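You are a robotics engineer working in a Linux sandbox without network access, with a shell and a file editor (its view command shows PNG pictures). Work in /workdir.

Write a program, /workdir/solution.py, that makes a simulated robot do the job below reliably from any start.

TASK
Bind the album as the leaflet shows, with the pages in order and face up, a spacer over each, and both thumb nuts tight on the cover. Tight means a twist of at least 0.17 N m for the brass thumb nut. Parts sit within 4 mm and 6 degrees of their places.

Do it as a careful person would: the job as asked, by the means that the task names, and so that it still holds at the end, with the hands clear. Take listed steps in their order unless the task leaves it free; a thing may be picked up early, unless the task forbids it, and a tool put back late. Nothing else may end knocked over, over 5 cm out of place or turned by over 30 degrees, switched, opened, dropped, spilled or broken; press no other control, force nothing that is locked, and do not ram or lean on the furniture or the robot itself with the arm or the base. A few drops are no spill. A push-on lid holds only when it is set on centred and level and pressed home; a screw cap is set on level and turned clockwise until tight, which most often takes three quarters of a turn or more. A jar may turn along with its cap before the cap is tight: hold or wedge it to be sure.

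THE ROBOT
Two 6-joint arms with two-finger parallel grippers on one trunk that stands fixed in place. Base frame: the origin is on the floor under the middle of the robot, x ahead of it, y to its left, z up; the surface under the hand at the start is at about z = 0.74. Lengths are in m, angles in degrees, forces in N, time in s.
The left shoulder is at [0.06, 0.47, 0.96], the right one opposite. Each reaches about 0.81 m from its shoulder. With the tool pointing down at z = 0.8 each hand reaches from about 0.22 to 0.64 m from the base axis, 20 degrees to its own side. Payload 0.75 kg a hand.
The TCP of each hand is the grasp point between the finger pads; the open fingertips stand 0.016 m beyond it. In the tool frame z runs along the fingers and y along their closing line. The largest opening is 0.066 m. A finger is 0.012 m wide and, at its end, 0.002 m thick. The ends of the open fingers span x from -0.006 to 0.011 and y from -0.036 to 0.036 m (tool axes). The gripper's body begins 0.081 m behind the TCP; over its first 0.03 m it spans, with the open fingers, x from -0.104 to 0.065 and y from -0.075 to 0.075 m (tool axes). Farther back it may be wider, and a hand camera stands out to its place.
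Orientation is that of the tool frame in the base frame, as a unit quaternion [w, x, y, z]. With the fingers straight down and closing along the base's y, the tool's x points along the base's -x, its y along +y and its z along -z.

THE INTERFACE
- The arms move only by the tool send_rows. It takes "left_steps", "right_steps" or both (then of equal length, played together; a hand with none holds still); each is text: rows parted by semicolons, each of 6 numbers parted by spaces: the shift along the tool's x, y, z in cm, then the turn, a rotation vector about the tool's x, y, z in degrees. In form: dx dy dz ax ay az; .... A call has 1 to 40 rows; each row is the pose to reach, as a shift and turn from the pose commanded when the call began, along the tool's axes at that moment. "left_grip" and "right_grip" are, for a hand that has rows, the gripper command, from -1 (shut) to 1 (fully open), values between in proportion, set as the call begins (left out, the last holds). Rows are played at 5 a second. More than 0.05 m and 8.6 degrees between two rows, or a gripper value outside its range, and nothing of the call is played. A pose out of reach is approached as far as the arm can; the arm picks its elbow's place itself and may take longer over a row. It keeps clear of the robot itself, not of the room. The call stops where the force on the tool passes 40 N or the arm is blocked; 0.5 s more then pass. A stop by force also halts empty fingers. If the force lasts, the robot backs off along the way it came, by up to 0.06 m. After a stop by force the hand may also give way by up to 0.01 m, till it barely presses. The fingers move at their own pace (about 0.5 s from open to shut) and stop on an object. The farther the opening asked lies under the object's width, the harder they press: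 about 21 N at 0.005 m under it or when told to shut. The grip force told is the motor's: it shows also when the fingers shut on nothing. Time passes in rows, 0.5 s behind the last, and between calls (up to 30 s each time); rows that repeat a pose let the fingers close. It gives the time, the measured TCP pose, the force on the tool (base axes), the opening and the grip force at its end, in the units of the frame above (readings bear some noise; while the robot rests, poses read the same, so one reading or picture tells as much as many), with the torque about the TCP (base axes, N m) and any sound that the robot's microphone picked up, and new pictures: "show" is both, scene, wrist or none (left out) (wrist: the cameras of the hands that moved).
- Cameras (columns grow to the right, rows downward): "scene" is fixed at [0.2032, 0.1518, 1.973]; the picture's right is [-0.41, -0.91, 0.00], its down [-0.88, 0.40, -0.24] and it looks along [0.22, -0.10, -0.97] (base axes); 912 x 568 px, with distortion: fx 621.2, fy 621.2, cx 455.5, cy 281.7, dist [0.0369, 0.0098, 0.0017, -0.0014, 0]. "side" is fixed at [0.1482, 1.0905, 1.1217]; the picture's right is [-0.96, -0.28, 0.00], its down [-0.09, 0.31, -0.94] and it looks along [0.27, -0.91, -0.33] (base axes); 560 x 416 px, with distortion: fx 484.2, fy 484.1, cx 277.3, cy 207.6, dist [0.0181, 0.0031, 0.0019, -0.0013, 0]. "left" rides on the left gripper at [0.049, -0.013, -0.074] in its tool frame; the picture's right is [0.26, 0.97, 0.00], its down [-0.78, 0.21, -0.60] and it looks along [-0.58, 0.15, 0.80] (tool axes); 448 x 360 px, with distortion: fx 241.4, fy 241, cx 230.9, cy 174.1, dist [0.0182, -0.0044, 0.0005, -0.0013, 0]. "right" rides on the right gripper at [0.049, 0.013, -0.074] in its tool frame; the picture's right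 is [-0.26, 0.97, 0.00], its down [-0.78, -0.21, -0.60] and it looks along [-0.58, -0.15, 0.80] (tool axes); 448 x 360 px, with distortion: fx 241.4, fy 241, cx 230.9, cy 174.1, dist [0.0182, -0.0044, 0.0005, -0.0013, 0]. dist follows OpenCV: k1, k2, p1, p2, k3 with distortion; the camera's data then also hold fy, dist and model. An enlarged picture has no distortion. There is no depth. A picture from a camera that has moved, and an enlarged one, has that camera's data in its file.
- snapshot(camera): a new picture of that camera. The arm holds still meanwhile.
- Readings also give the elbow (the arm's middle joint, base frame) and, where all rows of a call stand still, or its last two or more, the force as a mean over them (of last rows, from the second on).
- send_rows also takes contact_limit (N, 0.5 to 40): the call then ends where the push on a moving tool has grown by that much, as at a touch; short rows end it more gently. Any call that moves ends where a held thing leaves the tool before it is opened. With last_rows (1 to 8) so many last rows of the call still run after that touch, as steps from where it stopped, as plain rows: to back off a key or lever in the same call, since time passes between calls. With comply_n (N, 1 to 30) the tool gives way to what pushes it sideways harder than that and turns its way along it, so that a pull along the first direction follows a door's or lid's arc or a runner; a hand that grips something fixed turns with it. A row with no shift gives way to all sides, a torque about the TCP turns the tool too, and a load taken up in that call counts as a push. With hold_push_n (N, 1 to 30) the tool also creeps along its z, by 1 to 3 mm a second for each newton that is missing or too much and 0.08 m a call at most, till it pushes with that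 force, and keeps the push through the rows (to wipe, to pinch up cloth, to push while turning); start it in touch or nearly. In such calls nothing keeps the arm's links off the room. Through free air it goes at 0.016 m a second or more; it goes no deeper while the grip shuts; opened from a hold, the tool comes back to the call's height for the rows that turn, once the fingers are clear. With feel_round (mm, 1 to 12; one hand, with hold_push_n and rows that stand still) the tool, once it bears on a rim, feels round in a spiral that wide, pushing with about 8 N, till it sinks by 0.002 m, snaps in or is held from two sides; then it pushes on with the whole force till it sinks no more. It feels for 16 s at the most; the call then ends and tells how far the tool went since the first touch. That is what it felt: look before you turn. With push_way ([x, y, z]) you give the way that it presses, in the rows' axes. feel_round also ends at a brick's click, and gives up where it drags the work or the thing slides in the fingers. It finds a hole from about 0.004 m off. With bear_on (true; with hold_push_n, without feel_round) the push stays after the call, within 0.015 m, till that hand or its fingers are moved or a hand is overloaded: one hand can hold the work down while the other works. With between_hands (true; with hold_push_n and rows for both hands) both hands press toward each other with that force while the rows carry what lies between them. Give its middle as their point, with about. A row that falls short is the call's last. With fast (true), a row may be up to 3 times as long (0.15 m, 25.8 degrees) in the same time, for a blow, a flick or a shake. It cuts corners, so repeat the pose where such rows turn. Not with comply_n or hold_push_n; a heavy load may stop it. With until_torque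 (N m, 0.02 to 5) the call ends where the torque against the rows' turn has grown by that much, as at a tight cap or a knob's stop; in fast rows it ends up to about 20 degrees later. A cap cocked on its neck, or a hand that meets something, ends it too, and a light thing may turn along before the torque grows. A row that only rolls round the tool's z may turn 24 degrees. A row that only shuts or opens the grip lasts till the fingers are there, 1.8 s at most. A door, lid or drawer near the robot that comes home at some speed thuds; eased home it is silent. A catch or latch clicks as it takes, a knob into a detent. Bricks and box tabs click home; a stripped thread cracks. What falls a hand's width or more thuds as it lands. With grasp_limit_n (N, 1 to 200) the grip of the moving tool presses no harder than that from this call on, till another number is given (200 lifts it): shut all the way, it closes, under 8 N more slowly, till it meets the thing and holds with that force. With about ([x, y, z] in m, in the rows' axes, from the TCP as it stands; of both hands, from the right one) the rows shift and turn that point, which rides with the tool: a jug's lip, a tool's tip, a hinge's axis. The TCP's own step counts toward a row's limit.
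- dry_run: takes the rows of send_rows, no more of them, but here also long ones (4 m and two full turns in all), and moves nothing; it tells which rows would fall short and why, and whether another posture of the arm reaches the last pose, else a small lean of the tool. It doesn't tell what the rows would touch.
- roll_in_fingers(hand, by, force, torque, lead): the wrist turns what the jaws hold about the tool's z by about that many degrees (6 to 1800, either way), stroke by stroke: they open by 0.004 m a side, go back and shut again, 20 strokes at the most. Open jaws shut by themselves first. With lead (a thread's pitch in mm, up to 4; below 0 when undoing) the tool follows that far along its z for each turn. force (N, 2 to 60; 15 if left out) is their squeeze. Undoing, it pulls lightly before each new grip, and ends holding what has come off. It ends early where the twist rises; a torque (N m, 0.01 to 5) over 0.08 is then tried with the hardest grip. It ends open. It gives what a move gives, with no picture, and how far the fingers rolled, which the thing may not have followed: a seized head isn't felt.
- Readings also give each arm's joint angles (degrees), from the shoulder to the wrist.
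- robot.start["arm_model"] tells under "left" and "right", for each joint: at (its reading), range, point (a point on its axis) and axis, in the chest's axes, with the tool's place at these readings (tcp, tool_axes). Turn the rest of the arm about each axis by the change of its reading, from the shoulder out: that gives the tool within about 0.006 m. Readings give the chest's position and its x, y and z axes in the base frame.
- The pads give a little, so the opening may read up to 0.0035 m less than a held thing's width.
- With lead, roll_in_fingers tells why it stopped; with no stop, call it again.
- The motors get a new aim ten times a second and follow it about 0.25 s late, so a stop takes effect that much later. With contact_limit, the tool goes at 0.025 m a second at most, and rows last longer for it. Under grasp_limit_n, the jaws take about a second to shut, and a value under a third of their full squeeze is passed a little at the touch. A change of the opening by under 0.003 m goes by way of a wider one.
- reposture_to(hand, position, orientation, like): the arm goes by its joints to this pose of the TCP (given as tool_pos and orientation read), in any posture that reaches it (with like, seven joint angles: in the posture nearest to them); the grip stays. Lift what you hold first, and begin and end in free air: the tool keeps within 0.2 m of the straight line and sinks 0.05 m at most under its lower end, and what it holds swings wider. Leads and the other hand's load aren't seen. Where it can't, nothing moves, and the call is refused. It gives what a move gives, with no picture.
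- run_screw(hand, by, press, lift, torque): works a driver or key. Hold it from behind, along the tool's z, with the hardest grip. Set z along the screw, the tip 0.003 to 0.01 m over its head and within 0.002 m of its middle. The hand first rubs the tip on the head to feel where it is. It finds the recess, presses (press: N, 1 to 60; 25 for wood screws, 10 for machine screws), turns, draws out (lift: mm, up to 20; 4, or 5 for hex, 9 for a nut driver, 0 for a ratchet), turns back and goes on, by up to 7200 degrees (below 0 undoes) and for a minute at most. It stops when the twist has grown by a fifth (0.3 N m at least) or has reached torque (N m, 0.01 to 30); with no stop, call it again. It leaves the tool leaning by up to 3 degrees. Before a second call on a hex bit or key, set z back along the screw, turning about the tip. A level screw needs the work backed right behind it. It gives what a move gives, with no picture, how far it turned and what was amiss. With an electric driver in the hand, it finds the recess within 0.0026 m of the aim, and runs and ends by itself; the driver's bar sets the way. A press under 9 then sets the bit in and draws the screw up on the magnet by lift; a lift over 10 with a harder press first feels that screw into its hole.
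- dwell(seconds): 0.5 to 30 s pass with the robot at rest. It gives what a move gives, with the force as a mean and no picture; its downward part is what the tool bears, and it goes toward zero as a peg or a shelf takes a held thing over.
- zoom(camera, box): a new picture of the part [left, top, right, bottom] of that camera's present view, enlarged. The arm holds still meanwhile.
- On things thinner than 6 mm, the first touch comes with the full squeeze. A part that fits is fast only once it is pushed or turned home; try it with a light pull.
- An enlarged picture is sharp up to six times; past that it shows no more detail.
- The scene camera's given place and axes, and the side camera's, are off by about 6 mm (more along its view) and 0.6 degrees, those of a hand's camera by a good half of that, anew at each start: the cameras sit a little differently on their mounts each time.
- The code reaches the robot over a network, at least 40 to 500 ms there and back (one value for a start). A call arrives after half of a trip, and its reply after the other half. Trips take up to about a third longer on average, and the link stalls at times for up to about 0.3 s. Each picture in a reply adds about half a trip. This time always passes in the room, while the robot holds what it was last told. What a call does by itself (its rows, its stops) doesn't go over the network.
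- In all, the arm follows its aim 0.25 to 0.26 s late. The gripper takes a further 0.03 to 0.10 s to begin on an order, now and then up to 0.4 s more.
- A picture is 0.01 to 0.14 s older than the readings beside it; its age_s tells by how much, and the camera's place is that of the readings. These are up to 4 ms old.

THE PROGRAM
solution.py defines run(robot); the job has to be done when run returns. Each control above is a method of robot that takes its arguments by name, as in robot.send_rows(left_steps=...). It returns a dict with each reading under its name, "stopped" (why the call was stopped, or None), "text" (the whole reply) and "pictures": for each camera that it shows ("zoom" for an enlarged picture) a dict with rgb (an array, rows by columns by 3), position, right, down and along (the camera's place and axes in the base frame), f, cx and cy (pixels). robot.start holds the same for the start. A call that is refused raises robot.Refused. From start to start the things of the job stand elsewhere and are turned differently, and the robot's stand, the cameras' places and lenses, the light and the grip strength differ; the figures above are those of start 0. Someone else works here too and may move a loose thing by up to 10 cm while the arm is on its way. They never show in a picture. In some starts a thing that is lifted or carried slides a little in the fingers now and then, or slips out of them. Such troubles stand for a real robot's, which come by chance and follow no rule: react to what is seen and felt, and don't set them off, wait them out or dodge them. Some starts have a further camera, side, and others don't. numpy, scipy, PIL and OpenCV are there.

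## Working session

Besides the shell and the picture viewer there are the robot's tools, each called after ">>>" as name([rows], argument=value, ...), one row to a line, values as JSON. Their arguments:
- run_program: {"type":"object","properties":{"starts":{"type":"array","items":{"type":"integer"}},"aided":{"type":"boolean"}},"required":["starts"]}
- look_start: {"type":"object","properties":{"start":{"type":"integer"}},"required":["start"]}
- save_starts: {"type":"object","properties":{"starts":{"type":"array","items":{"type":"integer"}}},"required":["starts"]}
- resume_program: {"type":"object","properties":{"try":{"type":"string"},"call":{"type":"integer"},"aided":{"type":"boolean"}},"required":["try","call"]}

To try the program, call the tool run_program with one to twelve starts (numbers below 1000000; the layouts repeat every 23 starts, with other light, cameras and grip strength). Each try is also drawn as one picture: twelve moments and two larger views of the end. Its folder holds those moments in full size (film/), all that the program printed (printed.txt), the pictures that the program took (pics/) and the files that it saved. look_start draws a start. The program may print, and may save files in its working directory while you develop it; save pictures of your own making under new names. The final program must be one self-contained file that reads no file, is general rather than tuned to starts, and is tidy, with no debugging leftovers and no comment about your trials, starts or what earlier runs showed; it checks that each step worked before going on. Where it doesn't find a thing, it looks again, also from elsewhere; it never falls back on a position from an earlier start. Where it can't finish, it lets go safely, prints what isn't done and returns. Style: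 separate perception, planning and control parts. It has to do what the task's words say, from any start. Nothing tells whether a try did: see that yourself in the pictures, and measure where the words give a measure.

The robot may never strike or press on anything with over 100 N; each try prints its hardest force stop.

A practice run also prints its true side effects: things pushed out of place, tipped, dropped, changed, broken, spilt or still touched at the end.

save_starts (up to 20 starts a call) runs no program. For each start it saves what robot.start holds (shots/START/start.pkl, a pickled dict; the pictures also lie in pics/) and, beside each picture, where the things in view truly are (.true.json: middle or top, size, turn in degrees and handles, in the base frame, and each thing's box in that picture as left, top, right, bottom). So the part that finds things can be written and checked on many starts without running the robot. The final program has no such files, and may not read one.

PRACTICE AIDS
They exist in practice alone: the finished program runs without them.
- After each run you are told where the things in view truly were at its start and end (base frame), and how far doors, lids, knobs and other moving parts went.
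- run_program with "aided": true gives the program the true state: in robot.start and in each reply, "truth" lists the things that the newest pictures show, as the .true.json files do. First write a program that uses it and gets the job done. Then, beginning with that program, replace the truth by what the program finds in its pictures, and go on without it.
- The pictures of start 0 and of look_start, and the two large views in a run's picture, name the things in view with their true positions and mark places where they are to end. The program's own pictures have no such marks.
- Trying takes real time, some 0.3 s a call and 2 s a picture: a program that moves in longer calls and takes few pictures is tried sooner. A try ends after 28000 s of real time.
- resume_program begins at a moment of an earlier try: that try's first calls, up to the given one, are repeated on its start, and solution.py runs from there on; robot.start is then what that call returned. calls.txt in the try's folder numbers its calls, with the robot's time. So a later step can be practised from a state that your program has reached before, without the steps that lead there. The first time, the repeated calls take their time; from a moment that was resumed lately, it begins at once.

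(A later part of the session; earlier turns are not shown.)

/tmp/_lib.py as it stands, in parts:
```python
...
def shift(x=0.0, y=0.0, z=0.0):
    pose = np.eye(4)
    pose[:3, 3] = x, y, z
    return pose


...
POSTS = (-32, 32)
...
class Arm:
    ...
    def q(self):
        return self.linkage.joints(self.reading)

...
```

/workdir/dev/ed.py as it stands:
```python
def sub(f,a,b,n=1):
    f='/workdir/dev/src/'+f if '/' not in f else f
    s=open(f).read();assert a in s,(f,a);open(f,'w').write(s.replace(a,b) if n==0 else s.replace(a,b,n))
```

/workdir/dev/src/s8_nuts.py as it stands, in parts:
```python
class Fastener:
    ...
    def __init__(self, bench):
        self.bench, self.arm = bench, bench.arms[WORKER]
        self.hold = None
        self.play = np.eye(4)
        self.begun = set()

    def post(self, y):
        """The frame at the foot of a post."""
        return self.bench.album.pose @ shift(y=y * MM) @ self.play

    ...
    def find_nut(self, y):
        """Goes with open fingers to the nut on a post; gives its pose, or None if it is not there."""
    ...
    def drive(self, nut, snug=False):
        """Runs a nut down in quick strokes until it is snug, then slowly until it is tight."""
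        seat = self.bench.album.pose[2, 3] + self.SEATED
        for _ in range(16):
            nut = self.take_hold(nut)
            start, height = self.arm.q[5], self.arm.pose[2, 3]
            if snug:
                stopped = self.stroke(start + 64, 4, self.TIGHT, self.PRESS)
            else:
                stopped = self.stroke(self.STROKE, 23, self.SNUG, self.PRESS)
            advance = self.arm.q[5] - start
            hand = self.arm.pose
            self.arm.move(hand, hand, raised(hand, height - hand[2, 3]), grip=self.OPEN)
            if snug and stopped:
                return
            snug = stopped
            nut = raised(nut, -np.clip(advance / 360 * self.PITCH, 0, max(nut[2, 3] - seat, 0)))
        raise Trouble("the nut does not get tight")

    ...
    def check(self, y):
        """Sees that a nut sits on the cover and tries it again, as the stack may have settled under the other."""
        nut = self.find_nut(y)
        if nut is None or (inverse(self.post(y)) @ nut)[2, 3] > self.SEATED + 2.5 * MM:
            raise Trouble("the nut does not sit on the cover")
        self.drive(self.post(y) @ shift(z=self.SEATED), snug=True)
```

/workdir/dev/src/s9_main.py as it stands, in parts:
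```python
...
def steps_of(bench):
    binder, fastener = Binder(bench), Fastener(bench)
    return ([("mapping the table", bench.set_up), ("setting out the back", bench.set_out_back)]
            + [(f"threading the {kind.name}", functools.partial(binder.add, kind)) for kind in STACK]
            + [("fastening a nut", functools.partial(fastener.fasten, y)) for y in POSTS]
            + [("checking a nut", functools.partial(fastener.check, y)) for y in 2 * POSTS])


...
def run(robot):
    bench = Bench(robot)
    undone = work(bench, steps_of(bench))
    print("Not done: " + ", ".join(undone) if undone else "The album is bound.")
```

```bash
cd /workdir/runs; grep -n -B12 -A10 TROUBLE 053_start162/say.txt | cut -c1-220
```

```text
1-[0] CHECKPOINT mapping the table
2-[2] mount right 0.99 [ 0.2 -2.  -0.2 -0.1  0.   0.1]
3-[5] mount left 0.99 [ 0.  -1.1 -1.1 -0.  -0.   0. ]
4-[7] table True [ 0.23   0.662 -0.598  0.602]
5-[7] map 14 of 14 [('nut', np.float64(0.6))]
6-[7] CHECKPOINT setting out the back
7-[7] move spacer right tilt 0  [ 0.479 -0.241] -> (array([ 0.455, -0.548]), -105)
8-[9] look right spacer grid True quality 1.86 moved [ -1.  -16.7   0.2  -0.    0.   -0.1] err [ 1.1  2.9 -0.8 -0.3]
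9-[10] look right spacer grid True quality 1.06 moved [50.9 58.6  0.1  0.1  0.  22.5] err [ 0.2  2.9 -0.8 -0.6]
10:[10] TROUBLE setting out the back the spacer is not where it was 
11-[15] map 14 of 14 [('nut', np.float64(0.6))]
12-[15] move spacer right tilt 0  [ 0.551 -0.278] -> (array([ 0.455, -0.548]), 75)
13-[16] look right spacer grid True quality 1.86 moved [  0.7 -15.9   0.   -0.1   0.   -0.1] err [ 0.6  3.1 -1.  -0.1]
14-[17] look right spacer grid True quality 1.86 moved [-0.7  0.3  0.3  0.   0.   0.1] err [ 0.3  3.  -1.  -0.3]
15-[19] grasp off [-0.9 -2.3 -0.5 -0.4  0.3 -0. ]
16-[20] closed 0.021 28.8 off [-0.5 -0.5 -0.5 -0.1  0.2  0.1]
17-[22] placed 0.021 [ 0.8  0.5  1.5  0.1 -0.1  0.2]
18-[26] map 14 of 14 [('nut', np.float64(0.6))]
19-[26] move spacer right tilt 0  [ 0.512 -0.355] -> (array([ 0.575, -0.408]), 105)
20-[27] look right spacer grid True quality 1.85 moved [ -1.3 -15.5   0.   -0.1   0.   -0.2] err [-0.2  2.8 -1.4 -0.2]
--
149-[214] sight spacer share 0.94 0.77 rel [-0.9 -0.1 60.8  0.1  0.1  0. ] surprise [-0.3 -0.1  0.1  0.1 -0.   0. ] album [ 0.1 -0.1 -0.  -0. ]
150-[216] sight spacer share 0.93 0.56 rel [-0.8 -0.1 19.6 -0.1 -0.  -0. ] surprise [ 0.1  0.5  0.1 -0.   0.  -0. ] album [-0.1  0.  -0.1  0. ]
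151-[220] sight spacer share 0.76 0.78 rel [-0.6  0.3 18.  -0.  -0.3 -0.1] surprise [-0.6  0.3  0.  -0.  -0.3 -0.1] album [-1.3  2.5  0.1  0.3]
152-[220] CHECKPOINT threading the purple page
153-[224] map album 0.64 [-1.7 -0.   0.   0.   0.  -0. ]
154-[224] map 9 of 9 [('nut', np.float64(0.6))]
155-[224] move purple page left tilt 0  [0.542 0.478] -> (array([ 0.252, -0.008]), 0)
156-[225] look left purple page grid True quality 1.83 moved [ -1.4 -13.2   0.    0.1  -0.1   0.1] err [-0.1 -3.   1.2  6.2]
157-[226] look left purple page grid True quality 1.80 moved [-0.2 -0.2  0.2  0.  -0.  -0. ] err [ 0.9 -2.7  1.   6.5]
158-[228] grasp off [ 1.  -0.7  0.8  0.1 -0.2 -0.1]
159-[229] closed 0.0331 29.5 off [ 0.8 -0.7  0.3  0.1 -0.2 -0.1]
160-[231] stopped left stopped in row 4 (left hand): the held thing left the tool; the commanded pose is now the measured one []
161:[231] TROUBLE threading the purple page the left arm was stopped in row 4 (left hand): the held thing left the tool; the commanded pose is now the measured one 
162-[237] find lost purple page quality 1.70 [ 0.5 -2.4 -4.5  0.3 -0.7  2.4] z 1.5 lean 0.8
163-[239] map album 0.64 [-1.7 -0.   0.   0.   0.  -0. ]
164-[239] map 9 of 9 [('nut', np.float64(0.61))]
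165-[239] move purple page right tilt 0  [ 0.32  -0.003] -> None
166-[241] look right purple page grid True quality 1.77 moved [  5.8 -18.9   0.2   0.   -0.2  -0.1] err [4.5 3.5 1.3 0.1]
167-[242] look right purple page grid True quality 1.79 moved [-0.2 -0.5 -0.   0.   0.  -0. ] err [ 3.5  3.4  1.  -0.3]
168-[244] grasp off [ 0.8 -1.   0.3 -0.4 -0.1  0.2]
169-[245] closed 0.0331 28.6 off [ 1.1  0.1  0.3 -0.2 -0.1  0. ]
170-[248] post True [-1.7 -1.7  4.9  4.3] [-0.7 -0.2 -0.6  0.  -0.  -0. ]
171-[249] sight purple page share 0.91 0.81 rel [ 0.9  1.1 84.  -0.3  0.4  0.1] surprise [ 1.7  0.7 -2.3 -0.   0.3 -0. ] album [ 0.4 -0.1  0.8 -0. ]
--
502-[678] regrip share 0.84 [-0.2 -0.1 -0.3]
503-[678]   miss [ 0.9 -0.5  0.6  0.1 -0.2  0. ]
504-[680] gripped 0.0216
505-[682] stopped right stopped in row 11 (right hand): the torque grew by the amount asked; the commanded pose is now the measured one []
506-[682] stroke 0.12 True 208 [-0.8, -0.4, 11.4] 0.0203 [0.13, -0.14, -0.24] z 73.4 0.1 -3.3 1.0
507-[684] regrip share 0.73 [ 0.2  0.3 -0.2]
508-[684]   miss [-3.8  2.7  1.4  0.2  0.5 -0. ]
509-[685] regrip share 0.83 [ 0.2 -0.1 -0.3]
510-[685]   miss [ 3.  -2.2  0.1 -0.3 -0.2 -0. ]
511-[686] regrip share 0.81 [-0.3 -0.2 -0.3]
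512-[686]   miss [-0.2 -1.4 -1.8 -0.4  0.3  0. ]
513-[689] gripped 0.0
514:[689] TROUBLE fastening a nut the fingers missed the nut 
515-[694] map album 0.78 [-18.   -4.4  -2.2   0.    0.    8. ]
516-[694] map 0 of 0 []
517-[695] cover share 0.79 [-0.7 -0.6  0.5  0.2 -0.2 -0. ]
518-[697] find nut share 0.93 [-0.6 -0.7 64.2  0.  -0.   0. ]
519-[698] regrip share 0.93 [-0.2 -0.5  0. ]
520-[698]   miss [-2.7  4.2 20.  -0.2  0.3  0. ]
521-[699] regrip share 0.90 [-0.3  0.   0.1]
522-[699]   miss [-0.7  0.4 -0.2 -0.  -0.3 -0. ]
523-[701] gripped 0.0226
524-[703] stopped right stopped in row 3 (right hand): the torque grew by the amount asked; the commanded pose is now the measured one []
```

```bash
cd /workdir/dev; python - <<'E'
import sys; sys.path.insert(0,'/workdir/dev')
from ed import sub
sub('s8_nuts.py','''        self.begun = set()

''','''        self.begun = set()
        self.firm_tries = 0

''')
sub('s8_nuts.py','''            advance = self.arm.q[5] - start
            hand = self.arm.pose
''','''            advance = self.arm.q[5] - start
            if advance > 50 and not snug:
                self.firm_tries = 0
            hand = self.arm.pose
''')
sub('s8_nuts.py','''        """Sees that a nut sits on the cover and tries it again, as the stack may have settled under the other."""
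        nut = self.find_nut(y)
''','''        """Sees that a nut sits on the cover and tries it again, until the stack has settled under both."""
        if self.firm_tries >= 2 * len(POSTS):
            return
        nut = self.find_nut(y)
''')
sub('s8_nuts.py','''        self.drive(self.post(y) @ shift(z=self.SEATED), snug=True)
''','''        self.drive(self.post(y) @ shift(z=self.SEATED), snug=True)
        self.firm_tries += 1
''')
sub('s9_main.py','for y in 2 * POSTS])','for y in 4 * POSTS])')
sub('s9_main.py','''", ".join(undone) if undone''','''", ".join(undone) if undone''')
E
cat x10.py x13.py x8.py; cat devlog.py | head -120
```

```text
def run(robot):
    robot = Counted(robot); t0 = time.time()
    try:
        bench, steps = restore('048_start131', 383, robot); bench.planner.margin = Planner.MARGINS[0]
        print(work(bench, steps))
    except Exception:
        say(traceback.format_exc()); print(traceback.format_exc()[-600:])
    say('real', time.time() - t0)
    save_log()


def run(robot):
    robot = Counted(robot); t0 = time.time()
    try:
        bench, steps = restore('044_start58', 572, robot); steps[0][1]()
        F = steps[0][1].func.__self__; arm = F.arm
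        def state(tag):
            T = arm.reply['truth']; p = arm.pose[:2, 3]
            cov = [t for t in T if 'cover' in t['name']]; N = [t for t in T if 'nut' in t['name'] and length(np.array(t['centre'][:2]) - p) < .025]
            say(tag, 'q6 %.1f' % arm.q[5], 'Mz', arm.read('moment')[2], 'Fz', arm.read('force')[2], 'z %.1f' % ((arm.pose[2, 3] - TABLE) / MM), 'op', arm.read('opening'), 'nut-cover', N and cov and wrapped(N[0]['yaw'] - cov[0]['yaw']), 'cover', cov and cov[0]['yaw'])
        for y in POSTS[:1]:
            nut = F.find_nut(y); nut = F.post(y) @ shift(z=F.SEATED + 1.5 * MM)
            F.STROKE = 0
            for way, n, step in ((-1, 14, 5), (1, 22, 4), (-1, 8, 5)):
                nut = F.take_hold(nut); z = arm.pose[2, 3]
                arm.bear_down(7.0)
                for i in range(n):
                    arm.send([rolled(arm.command, way * step)], show='wrist'); state('EXP %d' % way)
                hand = arm.pose; arm.move(hand, hand, raised(hand, z - hand[2, 3]), grip=F.OPEN)
    except Exception:
        say(traceback.format_exc()); print(traceback.format_exc()[-600:])
    say('real', time.time() - t0)
    save_log()


def run(robot):
    robot = Counted(robot); t0 = time.time()
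    try:
        bench = Bench(robot)
        undone = work(bench, steps_of(bench))
        print("Not done: " + ", ".join(undone) if undone else "The album is bound.")
    except Exception:
        say(traceback.format_exc()); print(traceback.format_exc()[-600:])
    say('real', time.time() - t0)
    save_log()


import pickle, traceback, time
LOG = []
TEXT = []
def note(tag, **kw):
    for k, v in list(kw.items()):
        if isinstance(v, View):
            kw[k] = dict(rgb=v.rgb.astype(np.uint8), f=v.focal[0], fy=v.focal[1], cx=v.centre[0], cy=v.centre[1], dist=v.dist, pose=v.pose.copy(), hidden=np.packbits(v.hidden))
    LOG.append((tag, kw))
def say(*a):
    TEXT.append('[%d] ' % CALLS[0] + ' '.join(str(x) for x in a))
def mmdeg(o):
    return np.round(np.asarray(o) * [1e3, 1e3, 1e3, 1, 1, 1][:len(o)], 1)
CALLS = [0]
class Counted:
    def __init__(self, robot): self._r = robot; self.start = robot.start; self.Refused = robot.Refused
    def __getattr__(self, name):
        f = getattr(self._r, name)
        def call(**kw):
            r = f(**kw); CALLS[0] += 1
            LOG.append(('call', dict(name=name, kw=kw, reply={k: v for k, v in r.items() if k not in ('pictures',)})))
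            return r
        return call
def save_log():
    pickle.dump(LOG, open('log.pkl', 'wb'))
    open('say.txt', 'w').write('\n'.join(TEXT) + '\n')
np.set_printoptions(suppress=True, linewidth=200)
import io, sys as _sys
def _freeze(o):
    if isinstance(o, Kind): return ('Kind', o.name)
    if isinstance(o, Counted): return ('robot',)
    if isinstance(o, type) and globals().get(o.__name__) is o: return ('class', o.__name__)
def checkpoint(tag, state):
    f = io.BytesIO(); p = pickle.Pickler(f); p.persistent_id = _freeze; p.dump(state)
    STATES[CALLS[0]] = f.getvalue(); say('CHECKPOINT', tag)
STATES = {}
def restore(folder, call, robot):
    def thaw(i):
        return robot if i[0] == 'robot' else globals()[i[1]] if i[0] == 'class' else {k.name: k for k in KIT}[i[1]]
    u = pickle.Unpickler(io.BytesIO(pickle.load(open(f'/workdir/runs/{folder}/states.pkl', 'rb'))[call])); u.persistent_load = thaw
    CALLS[0] = call
    return u.load()
_save = save_log
def save_log():
    _save(); pickle.dump(STATES, open('states.pkl', 'wb'))
def wrapped(angle, period=360.0): return (angle + period / 2) % period - period / 2
```

```bash
cd /workdir/dev; cat src/s2_vision.py src/s3_find.py
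```

```text
# =============================================================================
# Perception: cameras and the mat's grid
# =============================================================================

GRID = 0.0254


class View:
    """One picture, with its lens and the camera's pose."""

    def __init__(self, picture, pose=None):
        self.rgb = picture["rgb"].astype(np.float32)
        self.focal = np.array([picture["f"], picture.get("fy", picture["f"])])
        self.centre = np.array([picture["cx"], picture["cy"]])
        self.dist = np.array(picture.get("dist", np.zeros(5)), float)
        self.size = np.array(self.rgb.shape[1::-1])
        self.pose = pose
        if pose is None:
            left, _, right = np.linalg.svd(np.c_[picture["right"], picture["down"], picture["along"]])
            self.pose = shift(*picture["position"])
            self.pose[:3, :3] = left @ right
        self.hidden = np.zeros(self.rgb.shape[:2], np.uint8)
        self.blocks = []
        self.levelled = False

    @property
    def eye(self):
        return place_of(self.pose)

    def project(self, points):
        local = (np.asarray(points) - self.eye) @ self.pose[:3, :3]
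        x, y = (np.clip(local[..., i] / np.maximum(local[..., 2], 1e-3), -2, 2) for i in (0, 1))
        k1, k2, p1, p2, _ = self.dist
        r2 = x * x + y * y
        scale = 1 + k1 * r2 + k2 * r2 * r2
        return self.centre + self.focal * np.stack([x * scale + 2 * p1 * x * y + p2 * (r2 + 2 * x * x),
                                                    y * scale + 2 * p2 * x * y + p1 * (r2 + 2 * y * y)], -1)

    def rays(self, pixels):
        """Lines of sight in the camera's own axes."""
        normal = ((np.asarray(pixels, float) - self.centre) / self.focal).reshape(-1, 1, 2)
        straight = cv2.undistortPoints(normal, np.eye(3), self.dist).reshape(-1, 2)
        return np.c_[straight, np.ones(len(straight))]

    def sees(self, pixels, margin=2):
        inside = ((pixels >= margin) & (pixels <= self.size - 1 - margin)).all(-1)
        at = np.clip(np.round(pixels), 0, self.size - 1).astype(int)
        return inside & (self.hidden[at[..., 1], at[..., 0]] == 0)

    def hide(self, points):
        """Marks the outline of some points as blocked from view."""
        cv2.fillConvexPoly(self.hidden, cv2.convexHull(self.project(points).astype(np.int32)), 1)

    def hide_prism(self, pose, polygon, height):
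        self.hide(carry(pose, [[*corner, z] for corner in polygon for z in (0, height)]))

    def behind_blocks(self, points):
        """Which points lie behind one of the blocks, boxes given as (pose, corner, corner) in mm."""
        behind = np.zeros(len(points), bool)
        for pose, *corners in self.blocks:
            start = carry(inverse(pose), points)
            way = carry(inverse(pose), self.eye) - start
            crossings = (np.array(corners)[:, None] * MM - start) / np.where(abs(way) < 1e-9, 1e-9, way)
            behind |= np.maximum(crossings.min(0).max(1), 0) < crossings.max(0).min(1)
        return behind

    def from_above(self, centre, half, pitch, z):
        """A level plane seen from above (columns along x), and what of it is in sight."""
        xs, ys = (np.arange(-n, n + 1) * pitch for n in np.ceil(np.asarray(half) / pitch))
        x, y = np.meshgrid(centre[0] + xs, centre[1] + ys)
        pixels = self.project(np.stack([x, y, np.full_like(x, z)], -1)).astype(np.float32)
        blur = max(0.3, 0.4 * pitch * self.focal[0] / length(self.eye - [*centre[:2], z]))
        image = cv2.remap(cv2.GaussianBlur(self.rgb, (0, 0), blur), pixels, None, cv2.INTER_LINEAR)
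        return image, self.sees(pixels), np.array([x[0, 0], y[0, 0]])


def sample(image, pixels):
    return map_coordinates(image, [pixels[..., 1], pixels[..., 0]], order=1, mode="nearest")


def peak_offset(before, at, after):
    return np.clip(0.5 * (before - after) / np.minimum(before - 2 * at + after, -1e-9), -1, 1)


def thin_lines(view):
    """Pixels, normals and strengths of faint bright lines on a plain grey ground."""
    grey = view.rgb.mean(2)
    level = np.log(grey + 8)
    y, x = np.mgrid[-10:11, -10:11]
    angles = np.arange(16) * np.pi / 16
    responses = []
    for angle in angles:
        across = (x * np.cos(angle) + y * np.sin(angle)) / 1.1
        bell = np.exp(-across ** 2 / 2 - (y * np.cos(angle) - x * np.sin(angle)) ** 2 / 32)
        kernel = (1 - across ** 2) * bell
        kernel -= bell * kernel.sum() / bell.sum()
        responses.append(cv2.filter2D(level, -1, (2 * kernel / abs(kernel).sum()).astype(np.float32)))
    responses = np.array(responses)
    best = responses.max(0)
    smooth = cv2.GaussianBlur(level, (0, 0), 1.0)
    colour = cv2.GaussianBlur(view.rgb, (0, 0), 1.5)
    window = np.ones((9, 9))
    plain = ((np.ptp(colour, axis=2) < 0.3 * (colour.max(2) + 8)) & (grey < 170) & (view.hidden == 0)
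             & (cv2.dilate(smooth, window) - cv2.erode(smooth, window) < 0.42))
    plain[:5] = plain[-5:] = plain[:, :5] = plain[:, -5:] = False
    noise = 1.48 * np.median(abs(responses[::4][:, plain])) if plain.any() else 1.0
    rows, columns = np.nonzero(plain & (best > max(3.2 * noise, 0.012)))
    index, strength = responses[:, rows, columns].argmax(0), best[rows, columns]
    angle = (index + peak_offset(responses[index - 1, rows, columns], strength,
                                 responses[(index + 1) % 16, rows, columns])) * np.pi / 16
    pixels, normals = np.c_[columns, rows], np.c_[np.cos(angle), np.sin(angle)]
    before, after = sample(best, pixels - normals), sample(best, pixels + normals)
    step = abs(sample(smooth, pixels - 3 * normals) - sample(smooth, pixels + 3 * normals))
    keep = (strength > before) & (strength > after) & (step < 1.2 * strength)
    pixels = pixels + normals * peak_offset(before, strength, after)[:, None]
    return pixels[keep], normals[keep], np.minimum(strength[keep], 0.08)


def pose_from_grid(view):
    """The camera's true turn and height from the mat's grid, or None if too little shows."""
    pixels, normals, weight = thin_lines(view)
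    if len(pixels) < 200:
        return None
    rays = view.rays(pixels)
    axes = view.pose[:3, :3]
    steep = unit(rays) @ axes[2] < -0.3
    rays, normals, weight = rays[steep], normals[steep], weight[steep]
    planes = unit(np.cross(rays, np.c_[-normals[:, 1], normals[:, 0], 0 * weight]))
    for spread in np.repeat([0.15, 0.1, 0.06, 0.04, 0.04], 3):
        turned = planes @ axes.T
        across = (abs(turned[:, 0]) <= abs(turned[:, 1])).astype(int)
        along = np.eye(3)[1 - across]
        miss = (turned * along).sum(1)
        step = solve(np.cross(turned, along), -miss, weight / (1 + (miss / spread) ** 2) ** 2, 1e-3)
        axes = turn(*np.degrees(step))[:3, :3] @ axes
    good = abs(miss) < 0.12
    rays, across, weight = rays[good], across[good], weight[good]
    sight, normal = rays @ axes.T, np.eye(3)[across]
    slope = -(sight * normal).sum(1) / sight[:, 2]
    spots = sight[:, :2] / sight[:, 2:] * (view.eye[2] - TABLE)
    away = length(spots - np.median(spots[sight[:, 2] <= np.median(sight[:, 2])], axis=0))
    near = weight / (1 + (away / 0.15) ** 4)
    heights = view.eye[2] - TABLE + np.arange(-0.02, 0.02, 0.0005)
    comb = (near * np.exp(2j * np.pi * np.outer(heights, slope) / GRID)) @ normal[:, :2]
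    best = abs(comb).sum(1).argmax()
    eye = np.r_[-np.angle(comb[best]) / (2 * np.pi) * GRID, heights[best]]
    for spread, extent in np.repeat([(3, 0.15), (2, 0.2), (1.5, 0.3), (1, 0.5), (0.6, 1), (0.5, 1)], 2, axis=0):
        sight = rays @ axes.T
        ahead = (sight * normal).sum(1)
        line = np.round((eye[across] - ahead * eye[2] / sight[:, 2]) / GRID) * GRID
        plane = normal * eye[2] + np.outer(line - eye[across], UP)
        scale = view.focal[0] / length((plane @ axes)[:, :2])
        miss = (plane * sight).sum(1) * scale
        slopes = np.c_[np.cross(sight, plane), -sight[:, 2:] * normal[:, :2], ahead] * scale[:, None]
        step = solve(slopes, -miss, weight / (1 + (away / extent) ** 4) / (1 + (miss / spread) ** 2) ** 2, 1.0)
        axes, eye = turn(*np.degrees(step[:3]))[:3, :3] @ axes, eye + step[3:]
    close = abs(miss) < 0.6
    view.grid_info = (int(close.sum()), round(close.mean(), 2), np.bincount(across[close], minlength=2))  # DEV
    if close.mean() < 0.5 or np.bincount(across[close], minlength=2).min() < 60:
        return None
    pose = shift(*view.eye[:2], TABLE + eye[2])
    pose[:3, :3] = axes
    return pose


def solve(slopes, values, weights, damping):
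    """Weighted least squares."""
    normal = slopes.T @ (slopes * weights[:, None]) + damping * np.eye(slopes.shape[1])
    return np.linalg.solve(normal, slopes.T @ (weights * values))


# =============================================================================
# Perception: fitting outlines to edges
# =============================================================================

def trace(view, outline, pose):
    """The outline's points in sight: places, pixels and normals in the picture."""
    points, tangents, facing = outline.seen_from(carry(inverse(pose), view.eye))
    points, tangents = carry(pose, points), tangents @ pose[:3, :3].T
    pixels = view.project(points)
    along = unit(view.project(points + 0.1 * MM * tangents) - pixels)
    keep = facing & view.sees(pixels) & ~view.behind_blocks(points)
    return points[keep], pixels[keep], np.c_[along[:, 1], -along[:, 0]][keep]


def edge_profiles(image, pixels, normals, steps):
    """How fast the colour changes along each normal, and how distinct that is, from 0 to 1."""
    tangents = np.c_[-normals[:, 1], normals[:, 0]]
    reach = np.r_[steps[0] - (steps[1] - steps[0]), steps, steps[-1] + (steps[1] - steps[0])]
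    lines = pixels[:, None] + normals[:, None] * reach[:, None]
    colour = sum(cv2.remap(image, (lines + side * tangents[:, None]).astype(np.float32), None,
                           cv2.INTER_CUBIC, borderMode=cv2.BORDER_REPLICATE) for side in (-1.5, 0, 1.5)) / 3
    change = length(colour[:, 2:] - colour[:, :-2]) / (2 * (steps[1] - steps[0]))
    return change, change / (change + 0.04 * (colour[:, 1:-1].mean(2) + 40))


def seek_outline(view, outline, pose, reach):
    """Shifts an outline, by up to three reaches along x, y and z, to where it meets most edges."""
    points, pixels, normals = trace(view, outline, pose)
    if len(points) < 12:
        return pose
    slopes = np.stack([((view.project(points + way * MM) - pixels) * normals).sum(1) / MM for way in np.eye(3)])
    pitch = 1.5 / abs(slopes).max(1)
    shifts = np.stack(np.meshgrid(*(step * np.arange(-(far // step), far // step + 1)
                                    for far, step in zip(reach, pitch))), -1).reshape(-1, 3)
    limit = int(np.dot(reach, abs(slopes)).max()) + 2
    _, sharp = edge_profiles(cv2.GaussianBlur(view.rgb, (0, 0), 1.2), pixels, normals, np.arange(-limit, limit + 1.0))
    score = sum(profile[np.round(shifts @ slope).astype(int) + limit] for profile, slope in zip(sharp, slopes.T))
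    return shift(*shifts[(score / len(points) - 0.03 * (length(shifts) / max(reach)) ** 2).argmax()]) @ pose


def fit_outline(view, outline, pose, doubt, reaches=(6, 4, 2.5, 1.5, 1.5)):
    """Lays an outline on the picture's edges.

    doubt is how far the pose given may be off (three shifts, three turns, in its own axes).
    Gives the pose and the share of the outline that lies on an edge.
    """
    image = cv2.GaussianBlur(view.rgb, (0, 0), 0.8)
    start, doubt, share = pose, np.asarray(doubt, float), 0.0
    for reach in reaches:
        points, pixels, normals = trace(view, outline, pose)
        if len(points) < 12:
            return start, 0.0
        steps = np.arange(-2 * reach, 2 * reach + 0.1, 0.5)
        change, sharp = edge_profiles(image, pixels, normals, steps)
        peaks = np.zeros_like(sharp)
        peaks[:, 1:-1] = sharp[:, 1:-1] * (change[:, 1:-1] >= np.maximum(change[:, :-2], change[:, 2:]))
        at = np.clip((peaks ** 2 * np.exp(-(steps / reach) ** 2 / 2)).argmax(1), 1, len(steps) - 2)
        each = np.arange(len(at))
        found = steps[at] + 0.5 * peak_offset(change[each, at - 1], change[each, at], change[each, at + 1])
        strength = peaks[each, at]
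        local = carry(inverse(pose), points)
        slopes = np.stack([((view.project(carry(nudged(pose, 1e-3 * way), local)) - pixels)
                            * normals).sum(1) * 1e3 for way in np.diag(doubt)], 1)
        rows, pull = np.r_[slopes, np.eye(6)], offset(np.eye(4), inverse(pose) @ start) / doubt
        miss = found
        for spread in (2 * reach, reach, reach / 2, reach / 3):
            weight = 2 * strength ** 2 / (1 + (miss / spread) ** 2) ** 2
            step = solve(rows, np.r_[found, pull], np.r_[weight, np.ones(6)], 0.0)
            miss = found - slopes @ step
        pose = nudged(pose, step * doubt)
        share = np.mean((abs(miss) < 1.0) & (strength > 0.3))
    return pose, share


# =============================================================================
# Perception: finding parts
# =============================================================================

class Thing:
    """A part and where it lies."""

    def __init__(self, kind, pose, score=1.0):
        self.kind, self.pose, self.score = kind, pose, score
        self.top = kind.thickness
        self.held = self.fallen = False

    @property
    def middle(self):
        return carry(self.pose, self.kind.middle)

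    @property
    def footprint(self):
        return carry(self.pose, np.c_[self.kind.body, 0 * self.kind.body[:, 0]])[:, :2]


def features(rgb):
    """Brightness and two colour differences, on a log scale that is 0 for the mat."""
    r, g, b = np.moveaxis(np.log((np.asarray(rgb, np.float32) + 20) / (np.float32(MAT) + 20)), -1, 0)
    return np.stack([(r + g + b) / 3, 1.6 * (r - g), 1.1 * (b - g)])


def template(kind, paint, yaw, pitch):
    """A part from above with a rim of mat, and the mask of both."""
    half = int((kind.radius + 8 * MM) / pitch) + 1
    fine = 3
    size = (2 * half + 1) * fine
    image, mask = np.full((size, size, 3), MAT, np.uint8), np.zeros((size, size), np.uint8)
    axes = turn(z=yaw)[:2, :2]

    def corners(polygon):
        return [np.round(((polygon - kind.middle[:2]) @ axes.T / pitch * fine + size // 2) * 8).astype(np.int32)]

    for polygon, colour in paint:
        cv2.fillPoly(image, corners(polygon * MM), colour, cv2.LINE_AA, 3)
    cv2.fillPoly(mask, corners(kind.body), 255, shift=3)
    cv2.polylines(mask, corners(kind.body), True, 255, int(14 * MM / pitch * fine), shift=3)
    image, mask = (cv2.resize(a, None, fx=1 / fine, fy=1 / fine, interpolation=cv2.INTER_AREA) for a in (image, mask))
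    return features(cv2.GaussianBlur(image, (0, 0), 0.5)), mask.astype(np.float32) / 255


def colour_matcher(picture, seen, shape):
    """Rates templates by how their colours, with mat all round, go with a picture's."""
    spectra = rfft2(np.r_[picture, [(picture ** 2).sum(0), seen]].astype(np.float32), shape)

    def rate(model, mask):
        own = rfft2(np.r_[model * mask, [(model ** 2).sum(0) * mask, mask]], shape).conj()
        sums = irfft2(np.r_[spectra * own[4], own[:4] * spectra[4], [(spectra[:3] * own[:3]).sum(0)]], shape)
        area = np.maximum(sums[4], 1.0)
        spread = np.maximum(sums[3] - (sums[:3] ** 2).sum(0) / area, 0) + 0.01 * area
        own_spread = np.maximum(sums[8] - (sums[5:8] ** 2).sum(0) / area, 0) + 0.01 * area
        match = (sums[9] - (sums[:3] * sums[5:8]).sum(0) / area) / np.sqrt(spread * own_spread)
        match -= 0.12 * length(np.moveaxis(sums[:3] - sums[5:8], 0, -1) * [0.5, 1, 1]) / area
        return match * np.minimum(1, area / mask.sum() / 0.6)

    return rate


def edge_field(picture):
    """The doubled direction of the edge at each pixel, as two planes, with a length of 1 where it is distinct."""
    down, across = np.gradient(picture, axis=(1, 2))
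    field = ((across + 1j * down) ** 2).sum(0)
    return np.stack([field.real, field.imag]) / (abs(field) + 0.004)


def edge_matcher(picture, seen, shape):
    """Rates templates by their edges and mean colour, whatever lies round them."""
    inner = cv2.erode(seen.astype(np.float32), np.ones((3, 3)))
    spectra = rfft2(np.r_[edge_field(picture), picture, [inner]].astype(np.float32) * inner, shape)

    def rate(model, mask):
        field = edge_field(model)
        edges = np.hypot(*field)
        body = (mask > 0.5) * (abs(model).max(0) > 0.2) * (1 - edges)
        own = rfft2(np.r_[field, model * body, [body, edges]].astype(np.float32), shape).conj()
        sums = irfft2(np.r_[spectra[2:5] * own[5] - own[2:5] * spectra[5], own[5:] * spectra[5],
                            [(spectra[:2] * own[:2]).sum(0)]], shape)
        colour = length(np.moveaxis(sums[:3], 0, -1) * [0.5, 1, 1]) / np.maximum(sums[3], 1.0)
        return sums[5] / np.maximum(sums[4], 0.6 * edges.sum()) - 0.5 * colour

    return rate


def search(view, kind, centre, half, yaws=None, count=1, z=TABLE, matcher=colour_matcher):
    """The best matches of a kind whose middle lies in a box round a centre, best first."""
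    pitch = min(4 * MM, kind.radius / 8, np.ptp(kind.body, axis=0).min() / 8)
    if yaws is None:
        yaws = np.arange(0, max(kind.period, 1), 7.5)
    border = int((kind.radius + 8 * MM) / pitch) + 1
    image, seen, corner = view.from_above(centre, np.asarray(half) + border * pitch, pitch, z + kind.thickness)
    rows, columns = (n - 2 * border for n in seen.shape)
    rate = matcher(features(image) * seen, seen, [cv2.getOptimalDFTSize(n) for n in seen.shape])
    best, best_yaw = np.full((rows, columns), -1.0), np.zeros((rows, columns))
    for yaw, paint in itertools.product(yaws, kind.paints):
        match = rate(*template(kind, paint, yaw, pitch))[:rows, :columns]
        best_yaw[match > best] = yaw
        best = np.maximum(best, match)
    found = []
    for _ in range(count):
        row, column = np.unravel_index(best.argmax(), best.shape)
        middle = corner + pitch * (np.array([column, row]) + border)
        found.append(Thing(kind, flat(*middle, best_yaw[row, column], z) @ shift(*-kind.middle), best[row, column]))
        body = (found[-1].footprint - corner) / pitch - border
        cv2.fillPoly(best, [np.round(body).astype(np.int32)], -1.0)
    return found


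def overlap(first, second):
    """The share of the smaller of two footprints that the other covers."""
    hulls = [cv2.convexHull(thing.footprint.astype(np.float32) / MM) for thing in (first, second)]
    return cv2.intersectConvexConvex(*hulls)[0] / min(map(cv2.contourArea, hulls))


class Table:
    """The mat's extent and the leaflet's stand, from a picture of the whole table."""

    PITCH, DEPTH, WIDTH = 4 * MM, 0.66, 1.26

    def __init__(self, view):
        image, seen, corner = view.from_above((0.55, 0.0), (0.45, 0.85), self.PITCH, TABLE)
        look = features(image)
        xs, ys = (corner[i] + self.PITCH * np.arange(seen.shape[1 - i]) for i in (0, 1))
        inner = np.outer(abs(ys) < 0.45, abs(xs - 0.52) < 0.18) & seen
        dim = inner & (look[0] < np.percentile(look[0][inner], 60))
        look -= np.median(look[:, dim], axis=1)[:, None, None]
        grey = seen & (np.hypot(look[1], look[2]) < 0.25)
        mat = grey & (look[0] < 0.6)

        def rim(band, axis):
            return (mat & band).sum(axis) < 0.1 * (seen & band).sum(axis) - 0.5

        self.near = xs[rim((abs(ys) < 0.45)[:, None], 0) & (xs < 0.45)].max(initial=0.19)
        sides = rim((xs > self.near + 0.02) & (xs < self.near + self.DEPTH - 0.02), 1)
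        right, left = ys[sides & (ys < -0.35)].max(initial=-1), ys[sides & (ys > 0.35)].min(initial=1)
        middle = np.mean([y for y, found in ((right + self.WIDTH / 2, right > -1), (left - self.WIDTH / 2, left < 1))
                          if found] or [0])
        self.right, self.left = max(right, middle - self.WIDTH / 2), min(left, middle + self.WIDTH / 2)
        far_half = np.outer((ys > self.right + 0.02) & (ys < self.left - 0.02),
                            (xs > self.near + 0.25) & (xs < self.near + self.DEPTH - 0.03))
        white = (far_half & grey & (look[0] > 0.7)).astype(np.uint8)
        blob = max(cv2.findContours(white, cv2.RETR_EXTERNAL, cv2.CHAIN_APPROX_SIMPLE)[0], key=cv2.contourArea)
        filled = cv2.drawContours(0 * white, [blob], 0, 1, cv2.FILLED)
        sheet = cv2.findNonZero(cv2.morphologyEx(filled, cv2.MORPH_OPEN, np.ones((3, 3))))
        self.leaflet = cv2.convexHull(sheet)[:, 0] * self.PITCH + corner

    def holds(self, points, margin=0.0):
        x, y = points[..., 0], points[..., 1]
        return ((x > self.near + margin) & (x < self.near + self.DEPTH - margin)
                & (y > self.right + margin) & (y < self.left - margin))


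def shows_holes(view, thing):
    """Whether a thing is darker at both holes than beside them."""
    spots = np.array([[[0, y + along, 0] for along in (0, -8, 8)] for y in POSTS]) * MM + thing.top * UP
    nudges = np.array([[x, y, 0] for x in range(-2, 3) for y in range(-6, 7)])[:, None, None] * MM
    level = sample(np.log(view.rgb.mean(2) + 20), view.project(carry(thing.pose, spots + nudges)))
    return (level[..., 1:].min(2) - level[..., 0]).min(1).max() > 0.17


def survey(view, table, wanted, known, ghosts=(), region=None):
    """Looks for parts all over the table or in a region, except where known things or proven ghosts lie."""
    centre, half = region or ((table.near + 0.29, (table.left + table.right) / 2), (0.31, table.WIDTH / 2))
    for thing in known:
        if thing.kind is BACK:
            view.hide_prism(thing.pose, BACK.body, thing.top + NUT.thickness)
    candidates = [thing for kind in dict.fromkeys(wanted)
                  for thing in search(view, kind, centre, half, count=KIT.count(kind) * 3 + 1)]
    wanted, found = list(wanted), []
    for thing in sorted(candidates, key=lambda thing: -thing.score - 2 * thing.kind.radius):
        if (thing.kind in wanted and thing.score > 0.5 and distance_to(table.leaflet, thing.middle) > 0
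                and table.holds(thing.middle, -0.015 if thing.kind in (NUT, SPACER) else 0.005)
                and (thing.kind is not SPACER or shows_holes(view, thing))
                and all(overlap(thing, other) < 0.5 for other in found + known)
                and sum(ghost.kind is thing.kind and overlap(thing, ghost) > 0.6 for ghost in ghosts) < 2):
            thing.pose = fit_outline(view, thing.kind.outline, thing.pose, LYING, (2, 1.5, 1))[0]
            wanted.remove(thing.kind)
            found.append(thing)
    return found


LYING = (4 * MM, 4 * MM, 0.3 * MM, 0.2, 0.2, 4.0)
UNSURE = (4 * MM, 4 * MM, 3 * MM, 2.0, 2.0, 4.0)
PROPPED = (8 * MM, 8 * MM, 8 * MM, 6.0, 6.0, 5.0)


def camera_mount(view, opening):
    """Where a hand's camera truly sits, from a view, in the hand's frame, of its fingers."""
    outline = finger_outline(opening)
    _, pixels, normals = trace(view, outline, np.eye(4))
    dark = cv2.GaussianBlur(np.minimum(view.rgb.max(2), 110), (0, 0), 2)
    points = outline.rows[:, :3]
    steps = np.arange(-12, 12.1, 0.75) * MM
    shifts = np.array(list(itertools.product(steps, steps, steps[::4])))
    pixels = view.project(points + shifts[:, None])
    contrast = abs(sample(dark, pixels + 3 * normals) - sample(dark, pixels - 3 * normals)).sum(1)
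    fingers, share = fit_outline(view, outline, shift(*shifts[contrast.argmax()]), [3 * MM] * 3 + [0.15] * 3)
    return inverse(fingers) @ view.pose, share
```

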